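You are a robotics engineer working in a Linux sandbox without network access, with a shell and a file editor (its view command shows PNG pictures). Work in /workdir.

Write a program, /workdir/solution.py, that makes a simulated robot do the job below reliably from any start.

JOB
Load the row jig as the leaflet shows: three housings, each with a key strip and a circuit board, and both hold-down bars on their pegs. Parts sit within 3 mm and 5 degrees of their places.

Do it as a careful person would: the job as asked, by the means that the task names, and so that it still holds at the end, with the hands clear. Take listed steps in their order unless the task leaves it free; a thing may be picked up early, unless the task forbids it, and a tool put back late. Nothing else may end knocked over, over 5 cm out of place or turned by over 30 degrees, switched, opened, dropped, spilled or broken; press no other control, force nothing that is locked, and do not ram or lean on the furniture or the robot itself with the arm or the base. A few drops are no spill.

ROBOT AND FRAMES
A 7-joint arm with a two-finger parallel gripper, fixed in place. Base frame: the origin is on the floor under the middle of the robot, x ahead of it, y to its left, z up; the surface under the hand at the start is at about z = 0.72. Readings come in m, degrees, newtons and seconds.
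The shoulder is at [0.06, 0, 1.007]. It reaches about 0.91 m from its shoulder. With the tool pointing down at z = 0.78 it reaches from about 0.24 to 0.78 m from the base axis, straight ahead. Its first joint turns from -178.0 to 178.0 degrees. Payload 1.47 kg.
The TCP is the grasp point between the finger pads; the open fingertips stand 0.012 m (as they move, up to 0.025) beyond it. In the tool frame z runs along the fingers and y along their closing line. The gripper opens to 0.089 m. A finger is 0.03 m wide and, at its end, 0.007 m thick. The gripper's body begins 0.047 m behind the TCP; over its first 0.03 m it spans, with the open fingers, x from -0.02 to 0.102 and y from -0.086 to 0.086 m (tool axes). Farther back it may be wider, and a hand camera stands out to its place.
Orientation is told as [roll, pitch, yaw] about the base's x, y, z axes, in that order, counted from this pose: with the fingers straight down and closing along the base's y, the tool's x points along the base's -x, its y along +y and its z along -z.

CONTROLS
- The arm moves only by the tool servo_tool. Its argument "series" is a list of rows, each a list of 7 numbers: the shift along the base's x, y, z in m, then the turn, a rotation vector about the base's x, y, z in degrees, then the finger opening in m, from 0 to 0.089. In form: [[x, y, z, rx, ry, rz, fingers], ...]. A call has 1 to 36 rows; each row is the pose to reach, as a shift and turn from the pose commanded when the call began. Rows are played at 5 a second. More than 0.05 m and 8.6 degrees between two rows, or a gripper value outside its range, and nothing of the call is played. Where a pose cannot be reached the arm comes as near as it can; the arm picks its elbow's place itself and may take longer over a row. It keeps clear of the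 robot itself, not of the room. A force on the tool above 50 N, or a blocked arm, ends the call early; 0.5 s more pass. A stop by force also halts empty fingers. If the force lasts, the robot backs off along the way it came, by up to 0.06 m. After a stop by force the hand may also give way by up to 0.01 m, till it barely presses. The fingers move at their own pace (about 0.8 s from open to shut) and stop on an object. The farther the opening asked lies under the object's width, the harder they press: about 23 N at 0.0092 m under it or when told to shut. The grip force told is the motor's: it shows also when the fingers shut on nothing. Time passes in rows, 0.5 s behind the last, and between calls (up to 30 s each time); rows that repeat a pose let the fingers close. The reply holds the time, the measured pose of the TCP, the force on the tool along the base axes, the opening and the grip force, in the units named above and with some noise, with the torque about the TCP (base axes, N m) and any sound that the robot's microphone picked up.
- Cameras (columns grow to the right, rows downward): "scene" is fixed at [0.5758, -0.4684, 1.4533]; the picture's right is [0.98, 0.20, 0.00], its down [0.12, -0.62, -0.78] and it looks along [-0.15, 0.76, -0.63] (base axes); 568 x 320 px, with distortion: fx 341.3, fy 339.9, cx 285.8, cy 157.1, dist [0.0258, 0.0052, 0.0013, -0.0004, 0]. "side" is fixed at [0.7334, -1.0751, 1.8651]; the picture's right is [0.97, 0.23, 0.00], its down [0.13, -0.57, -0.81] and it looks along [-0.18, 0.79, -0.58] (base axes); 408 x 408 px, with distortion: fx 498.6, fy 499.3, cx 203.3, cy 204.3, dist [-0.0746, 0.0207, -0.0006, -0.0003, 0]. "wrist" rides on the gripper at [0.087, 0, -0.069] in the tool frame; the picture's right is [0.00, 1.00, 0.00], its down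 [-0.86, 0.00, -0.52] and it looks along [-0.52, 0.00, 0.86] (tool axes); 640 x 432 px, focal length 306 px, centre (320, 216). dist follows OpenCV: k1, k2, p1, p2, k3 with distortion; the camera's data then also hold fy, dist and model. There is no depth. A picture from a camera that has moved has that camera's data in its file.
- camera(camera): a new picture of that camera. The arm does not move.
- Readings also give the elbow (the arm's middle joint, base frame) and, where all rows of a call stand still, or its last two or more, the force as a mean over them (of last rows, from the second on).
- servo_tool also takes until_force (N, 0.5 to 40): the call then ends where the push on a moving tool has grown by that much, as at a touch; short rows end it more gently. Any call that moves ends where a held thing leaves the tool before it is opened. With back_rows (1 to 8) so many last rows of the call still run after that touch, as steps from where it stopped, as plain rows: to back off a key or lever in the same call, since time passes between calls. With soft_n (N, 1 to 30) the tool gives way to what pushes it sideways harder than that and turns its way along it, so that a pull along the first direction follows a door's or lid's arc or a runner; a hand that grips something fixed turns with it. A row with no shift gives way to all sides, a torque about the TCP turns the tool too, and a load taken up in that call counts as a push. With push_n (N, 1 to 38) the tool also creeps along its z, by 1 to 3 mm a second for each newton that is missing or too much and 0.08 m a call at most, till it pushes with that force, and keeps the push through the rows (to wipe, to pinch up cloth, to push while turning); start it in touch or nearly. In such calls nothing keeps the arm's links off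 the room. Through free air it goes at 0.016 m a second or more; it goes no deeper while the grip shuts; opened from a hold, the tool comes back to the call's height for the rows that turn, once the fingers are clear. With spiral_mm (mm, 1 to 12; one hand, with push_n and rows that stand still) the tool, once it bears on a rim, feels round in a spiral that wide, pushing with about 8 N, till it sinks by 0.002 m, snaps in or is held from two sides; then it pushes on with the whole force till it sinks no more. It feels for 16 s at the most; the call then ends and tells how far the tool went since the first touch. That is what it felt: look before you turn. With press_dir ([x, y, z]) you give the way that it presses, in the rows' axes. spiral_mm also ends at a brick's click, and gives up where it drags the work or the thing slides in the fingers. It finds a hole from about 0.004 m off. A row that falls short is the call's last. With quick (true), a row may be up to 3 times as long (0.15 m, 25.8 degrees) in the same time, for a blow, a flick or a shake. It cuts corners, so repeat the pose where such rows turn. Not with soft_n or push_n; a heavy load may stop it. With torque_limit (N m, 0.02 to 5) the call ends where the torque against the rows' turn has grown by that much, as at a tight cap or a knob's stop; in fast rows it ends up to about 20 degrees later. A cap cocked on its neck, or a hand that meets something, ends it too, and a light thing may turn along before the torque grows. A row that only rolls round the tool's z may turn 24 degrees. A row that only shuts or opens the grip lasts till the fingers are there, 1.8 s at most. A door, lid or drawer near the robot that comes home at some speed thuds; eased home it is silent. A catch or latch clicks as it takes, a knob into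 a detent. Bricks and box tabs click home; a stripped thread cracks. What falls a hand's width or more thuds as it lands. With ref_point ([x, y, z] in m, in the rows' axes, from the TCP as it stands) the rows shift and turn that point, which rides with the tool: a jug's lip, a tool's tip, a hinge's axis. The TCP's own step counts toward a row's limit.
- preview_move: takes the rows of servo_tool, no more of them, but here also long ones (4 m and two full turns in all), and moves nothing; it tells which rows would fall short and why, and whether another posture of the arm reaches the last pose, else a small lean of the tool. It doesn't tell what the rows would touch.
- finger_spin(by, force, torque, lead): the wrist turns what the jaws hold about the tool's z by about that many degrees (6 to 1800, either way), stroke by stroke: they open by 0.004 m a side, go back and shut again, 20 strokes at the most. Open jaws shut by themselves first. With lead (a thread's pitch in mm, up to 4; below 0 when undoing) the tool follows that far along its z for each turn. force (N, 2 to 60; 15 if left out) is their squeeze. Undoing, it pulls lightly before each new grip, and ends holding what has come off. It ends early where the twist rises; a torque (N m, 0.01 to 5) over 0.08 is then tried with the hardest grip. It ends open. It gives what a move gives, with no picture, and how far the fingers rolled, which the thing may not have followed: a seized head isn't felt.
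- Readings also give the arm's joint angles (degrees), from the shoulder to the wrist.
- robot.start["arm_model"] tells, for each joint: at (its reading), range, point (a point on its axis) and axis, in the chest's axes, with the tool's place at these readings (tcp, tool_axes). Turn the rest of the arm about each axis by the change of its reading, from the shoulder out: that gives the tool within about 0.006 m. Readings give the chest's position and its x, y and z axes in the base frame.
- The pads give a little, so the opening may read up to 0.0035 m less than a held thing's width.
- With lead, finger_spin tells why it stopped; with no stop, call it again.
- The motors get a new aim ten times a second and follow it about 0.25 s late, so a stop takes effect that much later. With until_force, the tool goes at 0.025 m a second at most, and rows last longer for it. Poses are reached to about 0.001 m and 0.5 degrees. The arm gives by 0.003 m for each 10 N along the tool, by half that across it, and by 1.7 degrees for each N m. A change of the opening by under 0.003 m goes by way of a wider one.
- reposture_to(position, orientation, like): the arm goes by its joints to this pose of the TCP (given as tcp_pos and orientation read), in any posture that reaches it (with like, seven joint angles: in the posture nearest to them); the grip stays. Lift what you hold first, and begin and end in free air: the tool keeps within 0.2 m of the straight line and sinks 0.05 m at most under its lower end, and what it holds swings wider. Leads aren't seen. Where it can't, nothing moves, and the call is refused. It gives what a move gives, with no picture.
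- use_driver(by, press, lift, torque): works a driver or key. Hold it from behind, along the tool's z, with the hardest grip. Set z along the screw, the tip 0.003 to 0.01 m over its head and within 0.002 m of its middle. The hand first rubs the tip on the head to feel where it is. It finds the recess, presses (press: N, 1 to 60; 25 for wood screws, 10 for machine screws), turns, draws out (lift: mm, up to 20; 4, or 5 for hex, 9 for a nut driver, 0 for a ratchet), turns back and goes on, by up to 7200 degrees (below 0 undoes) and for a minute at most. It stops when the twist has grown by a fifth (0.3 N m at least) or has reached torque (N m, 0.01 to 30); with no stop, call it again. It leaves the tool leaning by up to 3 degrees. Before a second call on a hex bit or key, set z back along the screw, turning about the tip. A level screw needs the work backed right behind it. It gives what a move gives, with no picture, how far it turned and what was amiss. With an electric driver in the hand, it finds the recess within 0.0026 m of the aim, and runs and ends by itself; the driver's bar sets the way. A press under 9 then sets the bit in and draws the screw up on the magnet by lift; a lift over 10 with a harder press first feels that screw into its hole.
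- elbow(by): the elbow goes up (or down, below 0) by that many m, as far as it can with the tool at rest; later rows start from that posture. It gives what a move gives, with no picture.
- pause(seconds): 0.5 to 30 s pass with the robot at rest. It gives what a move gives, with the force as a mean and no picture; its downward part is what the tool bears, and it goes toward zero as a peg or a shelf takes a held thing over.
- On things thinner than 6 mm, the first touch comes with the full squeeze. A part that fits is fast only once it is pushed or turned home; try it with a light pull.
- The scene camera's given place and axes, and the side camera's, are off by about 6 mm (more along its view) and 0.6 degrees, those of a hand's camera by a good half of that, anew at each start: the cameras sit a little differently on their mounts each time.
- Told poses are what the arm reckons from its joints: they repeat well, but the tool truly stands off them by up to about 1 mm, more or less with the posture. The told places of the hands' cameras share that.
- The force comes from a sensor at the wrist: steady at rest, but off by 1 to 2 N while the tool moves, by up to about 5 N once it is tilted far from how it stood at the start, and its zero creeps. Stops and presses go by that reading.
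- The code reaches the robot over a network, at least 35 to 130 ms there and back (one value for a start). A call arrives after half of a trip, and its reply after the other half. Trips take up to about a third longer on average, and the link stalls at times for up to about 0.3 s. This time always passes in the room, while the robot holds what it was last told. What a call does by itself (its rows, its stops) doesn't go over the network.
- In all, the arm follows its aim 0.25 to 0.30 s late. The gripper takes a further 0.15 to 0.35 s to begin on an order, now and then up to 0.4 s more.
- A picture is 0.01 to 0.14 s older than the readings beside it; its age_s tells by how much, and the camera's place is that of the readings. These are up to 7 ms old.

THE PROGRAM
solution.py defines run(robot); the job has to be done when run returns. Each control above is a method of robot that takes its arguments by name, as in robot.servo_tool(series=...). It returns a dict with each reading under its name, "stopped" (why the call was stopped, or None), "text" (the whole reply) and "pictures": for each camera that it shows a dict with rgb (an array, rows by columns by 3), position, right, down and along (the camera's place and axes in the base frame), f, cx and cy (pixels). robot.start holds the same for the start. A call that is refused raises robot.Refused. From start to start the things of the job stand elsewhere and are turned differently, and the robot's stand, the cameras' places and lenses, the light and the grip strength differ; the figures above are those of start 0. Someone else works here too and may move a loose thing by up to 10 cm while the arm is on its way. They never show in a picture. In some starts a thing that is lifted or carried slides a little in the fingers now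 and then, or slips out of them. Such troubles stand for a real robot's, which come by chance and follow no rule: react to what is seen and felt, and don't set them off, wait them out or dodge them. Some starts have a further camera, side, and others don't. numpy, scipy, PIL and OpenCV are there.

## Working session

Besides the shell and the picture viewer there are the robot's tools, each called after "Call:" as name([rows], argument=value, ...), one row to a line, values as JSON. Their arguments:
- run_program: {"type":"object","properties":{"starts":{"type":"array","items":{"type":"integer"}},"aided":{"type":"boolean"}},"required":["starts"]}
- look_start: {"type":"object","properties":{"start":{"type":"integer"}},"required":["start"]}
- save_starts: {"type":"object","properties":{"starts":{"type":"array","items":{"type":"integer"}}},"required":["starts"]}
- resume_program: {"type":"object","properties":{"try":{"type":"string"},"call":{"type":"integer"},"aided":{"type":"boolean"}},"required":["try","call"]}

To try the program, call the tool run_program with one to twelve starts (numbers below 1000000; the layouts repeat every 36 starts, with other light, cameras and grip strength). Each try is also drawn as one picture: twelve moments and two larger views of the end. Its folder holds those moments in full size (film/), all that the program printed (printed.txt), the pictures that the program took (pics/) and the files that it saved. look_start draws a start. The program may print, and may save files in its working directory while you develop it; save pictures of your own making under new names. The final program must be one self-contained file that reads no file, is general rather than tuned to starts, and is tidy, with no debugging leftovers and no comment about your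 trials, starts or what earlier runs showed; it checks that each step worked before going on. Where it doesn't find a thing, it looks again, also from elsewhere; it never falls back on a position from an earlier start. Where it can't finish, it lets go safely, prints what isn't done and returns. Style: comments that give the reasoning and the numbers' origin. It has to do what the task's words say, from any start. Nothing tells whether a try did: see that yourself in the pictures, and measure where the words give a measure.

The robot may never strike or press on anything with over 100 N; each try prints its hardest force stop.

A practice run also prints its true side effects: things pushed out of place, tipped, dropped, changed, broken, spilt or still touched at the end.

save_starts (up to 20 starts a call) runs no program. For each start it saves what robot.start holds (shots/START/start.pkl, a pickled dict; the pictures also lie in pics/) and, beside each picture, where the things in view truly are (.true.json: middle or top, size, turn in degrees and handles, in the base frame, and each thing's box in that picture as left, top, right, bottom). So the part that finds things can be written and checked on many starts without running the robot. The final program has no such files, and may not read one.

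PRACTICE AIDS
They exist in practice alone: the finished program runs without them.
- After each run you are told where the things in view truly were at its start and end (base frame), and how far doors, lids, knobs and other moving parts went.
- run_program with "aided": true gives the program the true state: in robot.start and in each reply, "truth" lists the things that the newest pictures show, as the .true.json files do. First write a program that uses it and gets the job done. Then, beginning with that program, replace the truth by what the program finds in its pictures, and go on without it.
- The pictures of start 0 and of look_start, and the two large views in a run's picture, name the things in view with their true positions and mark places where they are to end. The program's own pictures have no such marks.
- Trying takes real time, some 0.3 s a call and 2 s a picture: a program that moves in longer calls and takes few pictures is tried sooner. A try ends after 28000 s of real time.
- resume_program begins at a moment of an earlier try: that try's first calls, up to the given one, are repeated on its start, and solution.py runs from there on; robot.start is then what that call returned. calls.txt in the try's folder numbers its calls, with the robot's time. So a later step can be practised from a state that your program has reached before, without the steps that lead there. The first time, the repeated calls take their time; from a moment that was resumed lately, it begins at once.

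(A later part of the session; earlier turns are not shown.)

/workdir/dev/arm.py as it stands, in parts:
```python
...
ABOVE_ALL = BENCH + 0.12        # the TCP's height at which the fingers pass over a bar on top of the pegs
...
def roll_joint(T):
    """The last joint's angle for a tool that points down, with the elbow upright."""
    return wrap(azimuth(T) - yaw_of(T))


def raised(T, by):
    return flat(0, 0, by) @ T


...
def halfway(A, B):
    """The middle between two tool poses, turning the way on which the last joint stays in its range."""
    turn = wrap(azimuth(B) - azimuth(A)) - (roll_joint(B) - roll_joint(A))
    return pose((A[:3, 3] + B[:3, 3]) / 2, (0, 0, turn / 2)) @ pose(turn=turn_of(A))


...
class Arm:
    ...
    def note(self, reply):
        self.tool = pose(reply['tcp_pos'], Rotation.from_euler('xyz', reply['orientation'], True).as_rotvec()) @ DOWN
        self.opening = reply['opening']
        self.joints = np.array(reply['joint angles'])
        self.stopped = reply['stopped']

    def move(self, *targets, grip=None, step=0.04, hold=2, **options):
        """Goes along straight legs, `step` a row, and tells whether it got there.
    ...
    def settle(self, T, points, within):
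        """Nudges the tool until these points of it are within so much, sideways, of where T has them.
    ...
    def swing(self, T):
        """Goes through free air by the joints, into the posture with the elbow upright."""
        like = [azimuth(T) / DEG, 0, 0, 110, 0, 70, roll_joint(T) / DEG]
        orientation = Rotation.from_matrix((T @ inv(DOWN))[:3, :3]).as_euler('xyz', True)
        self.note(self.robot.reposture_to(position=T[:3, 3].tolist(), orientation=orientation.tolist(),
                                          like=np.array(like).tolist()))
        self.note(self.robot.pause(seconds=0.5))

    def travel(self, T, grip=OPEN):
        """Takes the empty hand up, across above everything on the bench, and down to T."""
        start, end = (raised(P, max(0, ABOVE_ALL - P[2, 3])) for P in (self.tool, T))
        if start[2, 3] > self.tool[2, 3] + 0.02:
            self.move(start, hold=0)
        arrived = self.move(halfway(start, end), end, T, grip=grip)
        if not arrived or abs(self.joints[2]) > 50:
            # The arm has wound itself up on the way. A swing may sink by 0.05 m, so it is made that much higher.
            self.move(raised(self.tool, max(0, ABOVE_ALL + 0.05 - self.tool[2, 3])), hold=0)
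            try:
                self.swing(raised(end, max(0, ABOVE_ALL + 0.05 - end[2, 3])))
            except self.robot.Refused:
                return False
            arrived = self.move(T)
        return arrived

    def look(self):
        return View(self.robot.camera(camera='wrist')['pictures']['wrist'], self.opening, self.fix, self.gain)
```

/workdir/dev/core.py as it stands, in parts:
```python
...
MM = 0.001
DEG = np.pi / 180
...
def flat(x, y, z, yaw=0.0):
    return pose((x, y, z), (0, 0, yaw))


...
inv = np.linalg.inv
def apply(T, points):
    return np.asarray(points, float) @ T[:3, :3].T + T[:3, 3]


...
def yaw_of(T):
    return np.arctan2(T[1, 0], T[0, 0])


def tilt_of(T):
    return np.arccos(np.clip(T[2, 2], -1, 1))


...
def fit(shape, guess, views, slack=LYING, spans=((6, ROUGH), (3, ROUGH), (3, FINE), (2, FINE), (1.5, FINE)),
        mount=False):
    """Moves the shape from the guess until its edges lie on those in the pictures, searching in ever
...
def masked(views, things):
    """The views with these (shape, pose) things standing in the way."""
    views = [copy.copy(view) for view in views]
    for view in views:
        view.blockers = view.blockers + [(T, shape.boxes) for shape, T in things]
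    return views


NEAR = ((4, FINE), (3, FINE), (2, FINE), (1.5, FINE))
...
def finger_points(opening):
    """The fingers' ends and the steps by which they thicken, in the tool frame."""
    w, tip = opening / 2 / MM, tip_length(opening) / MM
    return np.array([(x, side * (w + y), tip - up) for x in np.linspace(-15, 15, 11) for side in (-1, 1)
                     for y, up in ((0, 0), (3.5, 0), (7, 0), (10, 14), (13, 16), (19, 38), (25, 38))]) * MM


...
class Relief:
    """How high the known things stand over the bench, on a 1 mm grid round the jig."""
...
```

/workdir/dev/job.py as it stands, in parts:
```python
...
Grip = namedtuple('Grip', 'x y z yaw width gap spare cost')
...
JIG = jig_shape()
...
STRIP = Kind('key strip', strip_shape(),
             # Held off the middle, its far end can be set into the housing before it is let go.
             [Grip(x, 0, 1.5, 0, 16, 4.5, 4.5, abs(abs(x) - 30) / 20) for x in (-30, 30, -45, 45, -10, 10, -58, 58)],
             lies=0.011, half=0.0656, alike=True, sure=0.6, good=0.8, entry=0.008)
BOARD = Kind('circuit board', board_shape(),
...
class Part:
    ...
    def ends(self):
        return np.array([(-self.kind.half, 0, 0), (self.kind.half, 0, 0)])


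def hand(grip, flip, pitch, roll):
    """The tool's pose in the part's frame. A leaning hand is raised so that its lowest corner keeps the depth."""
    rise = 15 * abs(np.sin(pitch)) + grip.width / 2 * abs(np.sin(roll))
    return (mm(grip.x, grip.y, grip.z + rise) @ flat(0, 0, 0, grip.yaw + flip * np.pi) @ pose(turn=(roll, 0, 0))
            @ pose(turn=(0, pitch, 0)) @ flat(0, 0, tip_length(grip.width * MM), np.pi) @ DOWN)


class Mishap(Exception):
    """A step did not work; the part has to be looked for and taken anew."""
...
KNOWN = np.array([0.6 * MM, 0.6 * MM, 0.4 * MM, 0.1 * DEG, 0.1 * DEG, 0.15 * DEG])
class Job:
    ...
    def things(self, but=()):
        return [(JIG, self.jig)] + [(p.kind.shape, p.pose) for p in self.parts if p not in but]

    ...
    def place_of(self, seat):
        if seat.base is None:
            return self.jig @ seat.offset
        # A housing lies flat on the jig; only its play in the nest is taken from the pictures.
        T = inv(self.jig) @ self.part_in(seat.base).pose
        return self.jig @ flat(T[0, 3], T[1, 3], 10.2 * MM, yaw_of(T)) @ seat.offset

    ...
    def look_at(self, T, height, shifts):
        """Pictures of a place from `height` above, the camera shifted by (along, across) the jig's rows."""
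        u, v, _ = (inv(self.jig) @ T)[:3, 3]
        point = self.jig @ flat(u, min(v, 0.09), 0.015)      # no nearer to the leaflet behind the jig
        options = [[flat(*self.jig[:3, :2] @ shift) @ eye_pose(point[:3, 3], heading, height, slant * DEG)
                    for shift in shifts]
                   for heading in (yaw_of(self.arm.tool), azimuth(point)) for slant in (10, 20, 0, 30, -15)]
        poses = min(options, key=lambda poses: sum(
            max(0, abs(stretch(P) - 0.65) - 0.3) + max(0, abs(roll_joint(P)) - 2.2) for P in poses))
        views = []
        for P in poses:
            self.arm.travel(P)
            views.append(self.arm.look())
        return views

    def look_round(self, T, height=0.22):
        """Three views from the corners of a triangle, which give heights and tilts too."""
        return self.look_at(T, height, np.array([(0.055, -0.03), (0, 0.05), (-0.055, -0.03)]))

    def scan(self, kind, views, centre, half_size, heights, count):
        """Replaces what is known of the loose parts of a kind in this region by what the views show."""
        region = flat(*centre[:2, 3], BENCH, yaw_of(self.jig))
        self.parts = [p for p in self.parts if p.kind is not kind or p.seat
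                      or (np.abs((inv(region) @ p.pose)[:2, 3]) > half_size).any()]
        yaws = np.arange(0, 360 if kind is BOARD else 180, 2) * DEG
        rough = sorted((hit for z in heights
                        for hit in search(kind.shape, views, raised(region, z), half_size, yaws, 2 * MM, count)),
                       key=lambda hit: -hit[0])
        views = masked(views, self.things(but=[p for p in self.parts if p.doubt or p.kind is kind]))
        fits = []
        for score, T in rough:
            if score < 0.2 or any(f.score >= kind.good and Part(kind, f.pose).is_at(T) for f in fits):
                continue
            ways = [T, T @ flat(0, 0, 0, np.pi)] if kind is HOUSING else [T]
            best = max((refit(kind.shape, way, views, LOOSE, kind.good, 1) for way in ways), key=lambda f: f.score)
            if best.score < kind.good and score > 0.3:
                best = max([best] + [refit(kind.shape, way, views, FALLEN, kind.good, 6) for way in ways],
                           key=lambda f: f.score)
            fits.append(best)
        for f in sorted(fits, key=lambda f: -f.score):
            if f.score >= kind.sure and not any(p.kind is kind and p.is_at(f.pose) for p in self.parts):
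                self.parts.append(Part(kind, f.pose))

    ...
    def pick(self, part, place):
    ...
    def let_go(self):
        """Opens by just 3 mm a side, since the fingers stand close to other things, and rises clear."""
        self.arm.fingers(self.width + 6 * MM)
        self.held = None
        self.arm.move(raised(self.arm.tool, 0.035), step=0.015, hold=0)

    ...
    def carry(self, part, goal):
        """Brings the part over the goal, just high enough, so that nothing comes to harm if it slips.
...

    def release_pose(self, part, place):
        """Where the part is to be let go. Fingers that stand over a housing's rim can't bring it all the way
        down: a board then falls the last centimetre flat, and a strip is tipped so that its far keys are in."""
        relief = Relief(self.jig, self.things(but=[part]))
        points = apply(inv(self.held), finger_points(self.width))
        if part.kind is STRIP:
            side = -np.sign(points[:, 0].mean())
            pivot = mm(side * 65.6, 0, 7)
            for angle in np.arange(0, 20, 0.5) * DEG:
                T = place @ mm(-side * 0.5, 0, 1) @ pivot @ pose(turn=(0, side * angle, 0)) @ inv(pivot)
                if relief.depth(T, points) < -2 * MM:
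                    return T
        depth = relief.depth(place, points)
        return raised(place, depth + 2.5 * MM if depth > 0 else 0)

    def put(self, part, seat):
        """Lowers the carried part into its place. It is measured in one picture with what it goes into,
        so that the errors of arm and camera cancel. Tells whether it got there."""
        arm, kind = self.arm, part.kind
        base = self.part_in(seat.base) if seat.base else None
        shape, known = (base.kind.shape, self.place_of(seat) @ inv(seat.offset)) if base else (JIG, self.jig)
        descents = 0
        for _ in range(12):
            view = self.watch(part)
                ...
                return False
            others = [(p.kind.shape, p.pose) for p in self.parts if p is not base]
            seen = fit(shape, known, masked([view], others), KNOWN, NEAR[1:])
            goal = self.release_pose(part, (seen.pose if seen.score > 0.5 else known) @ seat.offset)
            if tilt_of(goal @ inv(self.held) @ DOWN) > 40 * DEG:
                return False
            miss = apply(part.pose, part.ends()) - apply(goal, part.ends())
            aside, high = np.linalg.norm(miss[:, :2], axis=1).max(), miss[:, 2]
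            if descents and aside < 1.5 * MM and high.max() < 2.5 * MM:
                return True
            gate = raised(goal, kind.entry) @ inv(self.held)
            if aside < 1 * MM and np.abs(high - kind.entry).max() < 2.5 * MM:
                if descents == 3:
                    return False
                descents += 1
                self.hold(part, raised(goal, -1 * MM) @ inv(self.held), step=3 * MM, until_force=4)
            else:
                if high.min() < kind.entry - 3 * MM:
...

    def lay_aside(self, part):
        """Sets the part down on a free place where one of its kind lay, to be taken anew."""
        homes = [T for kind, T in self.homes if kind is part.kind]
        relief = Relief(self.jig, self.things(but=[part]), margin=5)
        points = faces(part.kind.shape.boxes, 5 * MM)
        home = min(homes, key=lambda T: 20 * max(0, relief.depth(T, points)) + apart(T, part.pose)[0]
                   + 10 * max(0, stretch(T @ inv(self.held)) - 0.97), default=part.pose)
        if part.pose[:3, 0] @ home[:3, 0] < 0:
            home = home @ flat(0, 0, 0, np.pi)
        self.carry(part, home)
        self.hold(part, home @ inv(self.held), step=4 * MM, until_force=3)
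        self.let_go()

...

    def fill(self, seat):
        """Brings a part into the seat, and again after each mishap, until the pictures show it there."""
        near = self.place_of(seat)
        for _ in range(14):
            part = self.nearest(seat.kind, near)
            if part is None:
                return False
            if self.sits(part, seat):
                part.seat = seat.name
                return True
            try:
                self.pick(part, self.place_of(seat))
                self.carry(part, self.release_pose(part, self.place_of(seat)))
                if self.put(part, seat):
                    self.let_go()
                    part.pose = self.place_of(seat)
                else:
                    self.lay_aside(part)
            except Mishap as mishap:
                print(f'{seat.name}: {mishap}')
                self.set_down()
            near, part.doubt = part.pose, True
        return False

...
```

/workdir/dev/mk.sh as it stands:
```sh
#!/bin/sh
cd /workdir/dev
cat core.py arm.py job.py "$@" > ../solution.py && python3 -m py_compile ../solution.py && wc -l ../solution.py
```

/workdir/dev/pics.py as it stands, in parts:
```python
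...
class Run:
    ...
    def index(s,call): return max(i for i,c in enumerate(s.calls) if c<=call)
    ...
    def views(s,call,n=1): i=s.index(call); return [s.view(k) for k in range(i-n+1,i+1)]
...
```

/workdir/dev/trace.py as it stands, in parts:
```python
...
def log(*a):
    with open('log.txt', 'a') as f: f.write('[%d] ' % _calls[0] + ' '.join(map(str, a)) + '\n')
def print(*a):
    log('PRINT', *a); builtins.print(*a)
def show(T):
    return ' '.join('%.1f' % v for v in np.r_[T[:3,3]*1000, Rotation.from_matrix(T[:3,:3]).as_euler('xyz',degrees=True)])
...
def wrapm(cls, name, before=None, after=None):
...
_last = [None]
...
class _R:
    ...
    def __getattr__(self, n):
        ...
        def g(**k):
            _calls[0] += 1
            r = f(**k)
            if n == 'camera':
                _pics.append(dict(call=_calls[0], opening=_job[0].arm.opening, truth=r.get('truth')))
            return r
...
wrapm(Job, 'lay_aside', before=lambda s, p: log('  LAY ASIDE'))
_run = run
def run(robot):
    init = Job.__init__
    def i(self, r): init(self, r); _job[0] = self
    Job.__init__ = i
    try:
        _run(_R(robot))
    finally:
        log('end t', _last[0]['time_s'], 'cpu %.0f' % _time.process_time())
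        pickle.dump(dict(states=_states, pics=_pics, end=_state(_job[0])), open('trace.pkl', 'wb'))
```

```bash
cd /workdir/dev; python3 - <<'E'
s=open('arm.py').read()
a=s.index("        arrived = self.move(halfway(start, end)"); b=s.index("    def look(self)")
s=s[:a]+'''        if abs(self.joints[2]) > 30:        # the elbow has wandered off to one side
            self.note(self.robot.elbow(by=0.2))
        if self.move(halfway(start, end), end, T, grip=grip):
            return True
        # The arm has wound itself up on the way. A swing may sink by 0.05 m, so it is made that much higher.
        self.move(raised(self.tool, max(0, ABOVE_ALL + 0.05 - self.tool[2, 3])), hold=0)
        try:
            self.swing(raised(end, max(0, ABOVE_ALL + 0.05 - end[2, 3])))
        except self.robot.Refused:
            return False
        return self.move(T)

'''+s[b:]
open('arm.py','w').write(s)
s=open('job.py').read()
s=s.replace('''             # Held off the middle, its far end can be set into the housing before it is let go.
             [Grip(x, 0, 1.5, 0, 16, 4.5, 4.5, abs(abs(x) - 30) / 20) for x in (-30, 30, -45, 45, -10, 10, -58, 58)],
             lies=0.011, half=0.0656, alike=True, sure=0.6, good=0.8, entry=0.008)''','''             [Grip(x, 0, 1.5, 0, 16, 4.5, 4.5, abs(x) / 30) for x in (0, -15, 15, -30, 30, -45, 45, -58, 58)],
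             lies=0.011, half=0.0656, alike=True, sure=0.6, good=0.8, entry=0.004)''')
a=s.index("    def release_pose"); b=s.index("    def put(")
s=s[:a]+'''    def release_pose(self, part, place):
        """Where the part is to be let go. The fingers that hold a strip or a board stand over the housing's
        rim; it is brought down until they almost touch, and falls level for the last centimetre or so."""
        depth = Relief(self.jig, self.things(but=[part])).depth(place @ inv(self.held), finger_points(self.width))
        return raised(place, depth + 2 * MM if depth > 3 * MM else 0)

'''+s[b:]
s=s.replace("if descents and aside < 1.5 * MM and high.max() < 2.5 * MM:\n                return True",
"if descents and aside < 1.5 * MM and high.max() < max(2.5 * MM, kind.entry - 10 * MM):\n                return True         # what is 10 mm into the guides or onto the pegs finds the rest of its way")
s=s.replace('''            views.append(self.arm.look())
        return views
''','''            views.append(self.arm.look())
        # Where the jig is in sight, it shows by how much the arm is off in this posture.
        seen = fit(JIG, self.jig, masked(views, self.things()[1:]), 2 * KNOWN, NEAR)
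        if seen.score > 0.6 and seen.seen > 0.3 * len(views):
            for view in views:
                view.camera = self.jig @ inv(seen.pose) @ view.camera
        return views
''')
s=s.replace("if f.score >= kind.sure and not any(","if f.score >= kind.sure and tilt_of(f.pose) < 50 * DEG and not any(")
s=s.replace('''    def lay_aside(self''','''    def press_home(self, part, place):
        """A strip whose keys have missed their holes lies too close to the wall to be gripped. The shut
        fingers press it level, drag it to its place and feel round until the keys go in."""
        arm = self.arm
        miss = inv(place) @ part.pose
        x, y, z = apply(miss, (0, 0, 8.7 * MM))
        # 2.5 mm beyond the strip's place the 14 mm of the fingers are still clear of the wall.
        top = min((place @ flat(x, min(y, 2.5 * MM), z) @ hand(Grip(*[0] * 8), flip, 0, 0) for flip in (0, 1)),
                  key=lambda T: abs(roll_joint(T)))
        part.doubt = True
        if not arm.travel(raised(top, 0.02), 0):
            raise Mishap('the hand does not get to it')
        arm.settle(raised(top, 0.02), finger_points(0), 0.7 * MM)
        arm.move(raised(top, -4 * MM), step=2 * MM, until_force=2)
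        if arm.tool[2, 3] > top[2, 3] + 6 * MM:
            raise Mishap('the fingers meet something')
        drag = flat(*place[:3, :2] @ -miss[:2, 3]) @ arm.tool @ flat(0, 0, 0, yaw_of(miss))
        arm.move(drag, step=0.8 * MM, hold=4, push_n=10)
        if arm.tool[2, 3] > top[2, 3] - z + 10.5 * MM:
            arm.move(arm.tool, push_n=10, spiral_mm=4)
        arm.move(raised(arm.tool, 0.035), step=0.015, hold=0)

    def lay_aside(self''')
s=s.replace('''            try:
                self.pick(part, self.place_of(seat))
                self.carry(part, self.release_pose(part, self.place_of(seat)))
                if self.put(part, seat):
                    self.let_go()
                    part.pose = self.place_of(seat)
                else:
                    self.lay_aside(part)
''','''            try:
                self.bring(part, seat)
''')
s=s.replace('''    def fill(self, seat):''','''    def bring(self, part, seat):
        place = self.place_of(seat)
        miss = apply(inv(place) @ part.pose, part.ends()) - part.ends()
        if part.kind is STRIP and (np.abs(miss) < (0.012, 0.009, 0.012)).all():
            return self.press_home(part, place)
        self.pick(part, place)
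        self.carry(part, self.release_pose(part, place))
        if self.put(part, seat):
            self.let_go()
            part.pose = place
        else:
            self.lay_aside(part)

    def fill(self, seat):''')
open('job.py','w').write(s)
s=open('trace.py').read()
s=s.replace("_run = run\n","wrapm(Job, 'press_home', before=lambda s, p, place: log('  PRESS', show(inv(place) @ p.pose)))\n_run = run\n")
s=s.replace("def print(*a):\n    log('PRINT', *a); builtins.print(*a)","def print(*a):\n    log('PRINT', *a)")
s=s.replace("            if n == 'camera':","            if n == 'elbow': log('    elbow J3', _last[0]['joint angles'][2], '->', r['joint angles'][2], r['stopped'])\n            if n == 'camera':")
s=s.replace("        pickle.dump(","        builtins.print([l for l in open('log.txt') if 'PRINT' in l][-1:])\n        pickle.dump(")
open('trace.py','w').write(s)
E
./mk.sh trace.py
```

```text
1216 ../solution.py
```

Call:
run_program(starts=[3,5,6,8])

```text
start 3: the program ran to its end; ended at 532 s after 373 calls; force stops 0; side effects: none; picture: runs/018_start3/film.png
truly, at the start (base frame, m): control panel housing middle [0.078, 0.494, 0.735], turned -40.0 degrees; rubber key strip middle [0.624, 0.243, 0.735], turned -45.0 degrees; display circuit board middle [0.472, 0.094, 0.738], turned -47.0 degrees; control panel housing middle [0.166, 0.579, 0.735], turned -52.0 degrees; rubber key strip middle [0.649, 0.265, 0.735], turned -46.0 degrees; display circuit board middle [0.528, 0.149, 0.738], turned -44.0 degrees; control panel housing middle [0.256, 0.654, 0.735], turned -45.0 degrees; rubber key strip middle [0.675, 0.287, 0.735], turned -45.0 degrees; display circuit board middle [0.584, 0.203, 0.738], turned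 -46.0 degrees; hold-down bar middle [0.647, 0.111, 0.735], turned -44.0 degrees; hold-down bar middle [0.699, 0.09, 0.735], turned -42.0 degrees; leaflet middle [0.576, 0.593, 0.853], turned -46.0 degrees; foam parts rest middle [0.564, 0.182, 0.727], turned -46.0 degrees
truly, at the end (base frame, m): control panel housing middle [0.327, 0.298, 0.745], turned -45.0 degrees; rubber key strip middle [0.342, 0.313, 0.737], turned -45.0 degrees; display circuit board middle [0.472, 0.094, 0.738], turned -47.0 degrees; control panel housing middle [0.39, 0.361, 0.745], turned -45.0 degrees; rubber key strip middle [0.405, 0.377, 0.737], turned -45.0 degrees; display circuit board middle [0.528, 0.149, 0.738], turned -44.0 degrees; control panel housing middle [0.452, 0.423, 0.745], turned -45.0 degrees; rubber key strip middle [0.466, 0.438, 0.737], turned -45.0 degrees; display circuit board middle [0.584, 0.203, 0.738], turned -46.0 degrees; hold-down bar middle [0.647, 0.111, 0.735], turned -44.0 degrees; hold-down bar middle [0.699, 0.09, 0.735], turned -42.0 degrees; leaflet middle [0.576, 0.593, 0.853], turned -46.0 degrees; foam parts rest middle [0.564, 0.182, 0.727], turned -46.0 degrees
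truly, parts that move: mailer left inner wall turns from 90 (shut) to 0 (open) degrees: 0 at the start, 0 to 0 on the way, 0 at the end
['[373] PRINT Not in place: back key strip, front circuit board, middle circuit board, back circuit board, left hold-down bar, right hold-down bar.\n']

start 5: the program ran to its end; ended at 493 s after 302 calls; force stops 0; side effects: none; picture: runs/018_start5/film.png
truly, at the start (base frame, m): control panel housing middle [0.085, 0.438, 0.735], turned -50.0 degrees; rubber key strip middle [0.637, 0.172, 0.735], turned -47.0 degrees; display circuit board middle [0.482, 0.028, 0.738], turned -48.0 degrees; control panel housing middle [0.161, 0.52, 0.735], turned -48.0 degrees; rubber key strip middle [0.663, 0.193, 0.735], turned -48.0 degrees; display circuit board middle [0.539, 0.08, 0.738], turned -46.0 degrees; control panel housing middle [0.238, 0.607, 0.735], turned -36.0 degrees; rubber key strip middle [0.689, 0.215, 0.735], turned -47.0 degrees; display circuit board middle [0.597, 0.133, 0.738], turned -48.0 degrees; hold-down bar middle [0.652, 0.027, 0.735], turned -45.0 degrees; hold-down bar middle [0.757, -0.046, 0.735], turned 117.0 degrees; foam parts rest middle [0.576, 0.113, 0.727], turned -47.0 degrees
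truly, at the end (base frame, m): control panel housing middle [0.328, 0.229, 0.745], turned -45.0 degrees; rubber key strip middle [0.343, 0.243, 0.737], turned -45.0 degrees; display circuit board middle [0.482, 0.028, 0.738], turned -48.0 degrees; control panel housing middle [0.389, 0.29, 0.745], turned -45.0 degrees; rubber key strip middle [0.402, 0.303, 0.741], turned -45.0 degrees; display circuit board middle [0.539, 0.08, 0.738], turned -46.0 degrees; control panel housing middle [0.452, 0.353, 0.745], turned -45.0 degrees; rubber key strip middle [0.689, 0.215, 0.735], turned -47.0 degrees; display circuit board middle [0.597, 0.133, 0.738], turned -48.0 degrees; hold-down bar middle [0.652, 0.027, 0.735], turned -45.0 degrees; hold-down bar middle [0.757, -0.046, 0.735], turned 117.0 degrees; leaflet middle [0.537, 0.555, 0.853], turned -44.0 degrees; foam parts rest middle [0.576, 0.113, 0.727], turned -47.0 degrees
truly, parts that move: mailer left inner wall turns from 90 (shut) to 0 (open) degrees: 0 at the start, 0 to 0 on the way, 0 at the end
['[302] PRINT Not in place: middle key strip, back key strip, front circuit board, middle circuit board, back circuit board, left hold-down bar, right hold-down bar.\n']

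start 6: the program ran to its end; ended at 503 s after 317 calls; force stops 0; side effects: none; picture: runs/018_start6/film.png
truly, at the start (base frame, m): control panel housing middle [0.338, 0.243, 0.735], turned -91.0 degrees; rubber key strip middle [0.509, -0.334, 0.735], turned -90.0 degrees; display circuit board middle [0.297, -0.333, 0.738], turned -91.0 degrees; control panel housing middle [0.435, 0.262, 0.735], turned 91.0 degrees; rubber key strip middle [0.542, -0.336, 0.735], turned -91.0 degrees; display circuit board middle [0.374, -0.334, 0.738], turned -89.0 degrees; control panel housing middle [0.573, 0.242, 0.735], turned -79.0 degrees; rubber key strip middle [0.576, -0.338, 0.735], turned -90.0 degrees; display circuit board middle [0.453, -0.334, 0.738], turned -91.0 degrees; hold-down bar middle [0.424, -0.444, 0.735], turned -90.0 degrees; hold-down bar middle [0.452, -0.545, 0.735], turned 94.0 degrees; foam parts rest middle [0.424, -0.335, 0.727], turned -90.0 degrees; leaflet middle [0.725, -0.141, 0.853], turned -89.0 degrees
truly, at the end (base frame, m): control panel housing middle [0.342, -0.07, 0.745], turned -90.0 degrees; rubber key strip middle [0.363, -0.07, 0.737], turned -90.0 degrees; display circuit board middle [0.297, -0.333, 0.738], turned -91.0 degrees; control panel housing middle [0.43, -0.07, 0.745], turned -90.0 degrees; rubber key strip middle [0.449, -0.07, 0.741], turned -90.0 degrees; display circuit board middle [0.374, -0.334, 0.738], turned -89.0 degrees; control panel housing middle [0.52, -0.07, 0.745], turned -90.0 degrees; rubber key strip middle [0.576, -0.338, 0.735], turned -90.0 degrees; display circuit board middle [0.453, -0.334, 0.738], turned -91.0 degrees; hold-down bar middle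 [0.424, -0.444, 0.735], turned -90.0 degrees; hold-down bar middle [0.452, -0.545, 0.735], turned 94.0 degrees; leaflet middle [0.725, -0.141, 0.853], turned -89.0 degrees; foam parts rest middle [0.424, -0.335, 0.727], turned -90.0 degrees
truly, parts that move: mailer left inner wall turns from 90 (shut) to 0 (open) degrees: 0 at the start, 0 to 0 on the way, 0 at the end
['[317] PRINT Not in place: middle key strip, back key strip, front circuit board, middle circuit board, back circuit board, left hold-down bar, right hold-down bar.\n']

start 8: the program ran to its end; ended at 923 s after 618 calls; force stops 0; side effects: none; picture: runs/018_start8/film.png
truly, at the start (base frame, m): control panel housing middle [0.132, 0.402, 0.735], turned -42.0 degrees; rubber key strip middle [0.679, 0.149, 0.735], turned -43.0 degrees; display circuit board middle [0.533, -0.006, 0.738], turned -45.0 degrees; control panel housing middle [0.199, 0.503, 0.735], turned -47.0 degrees; rubber key strip middle [0.704, 0.171, 0.735], turned -44.0 degrees; display circuit board middle [0.587, 0.051, 0.738], turned -42.0 degrees; control panel housing middle [0.303, 0.634, 0.735], turned 102.0 degrees; rubber key strip middle [0.728, 0.194, 0.735], turned -43.0 degrees; display circuit board middle [0.641, 0.107, 0.738], turned -44.0 degrees; hold-down bar middle [0.684, -0.023, 0.735], turned -45.0 degrees; hold-down bar middle [0.761, -0.05, 0.735], turned -33.0 degrees; foam parts rest middle [0.622, 0.086, 0.727], turned -44.0 degrees
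truly, at the end (base frame, m): control panel housing middle [0.363, 0.192, 0.745], turned -45.0 degrees; rubber key strip middle [0.378, 0.206, 0.737], turned -45.0 degrees; display circuit board middle [0.533, -0.006, 0.738], turned -45.0 degrees; control panel housing middle [0.425, 0.255, 0.745], turned -45.0 degrees; rubber key strip middle [0.441, 0.269, 0.737], turned -45.0 degrees; display circuit board middle [0.587, 0.051, 0.738], turned -42.0 degrees; control panel housing middle [0.488, 0.317, 0.745], turned -45.0 degrees; rubber key strip middle [0.503, 0.332, 0.737], turned -45.0 degrees; display circuit board middle [0.641, 0.107, 0.738], turned -44.0 degrees; hold-down bar middle [0.684, -0.023, 0.735], turned -45.0 degrees; hold-down bar middle [0.761, -0.05, 0.735], turned -33.0 degrees; leaflet middle [0.636, 0.466, 0.853], turned -45.0 degrees; foam parts rest middle [0.622, 0.086, 0.727], turned -44.0 degrees
truly, parts that move: mailer left inner wall turns from 90 (shut) to 0 (open) degrees: 0 at the start, 0 to 0 on the way, 0 at the end
['[618] PRINT Not in place: back key strip, front circuit board, middle circuit board, back circuit board, left hold-down bar, right hold-down bar.\n']
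```

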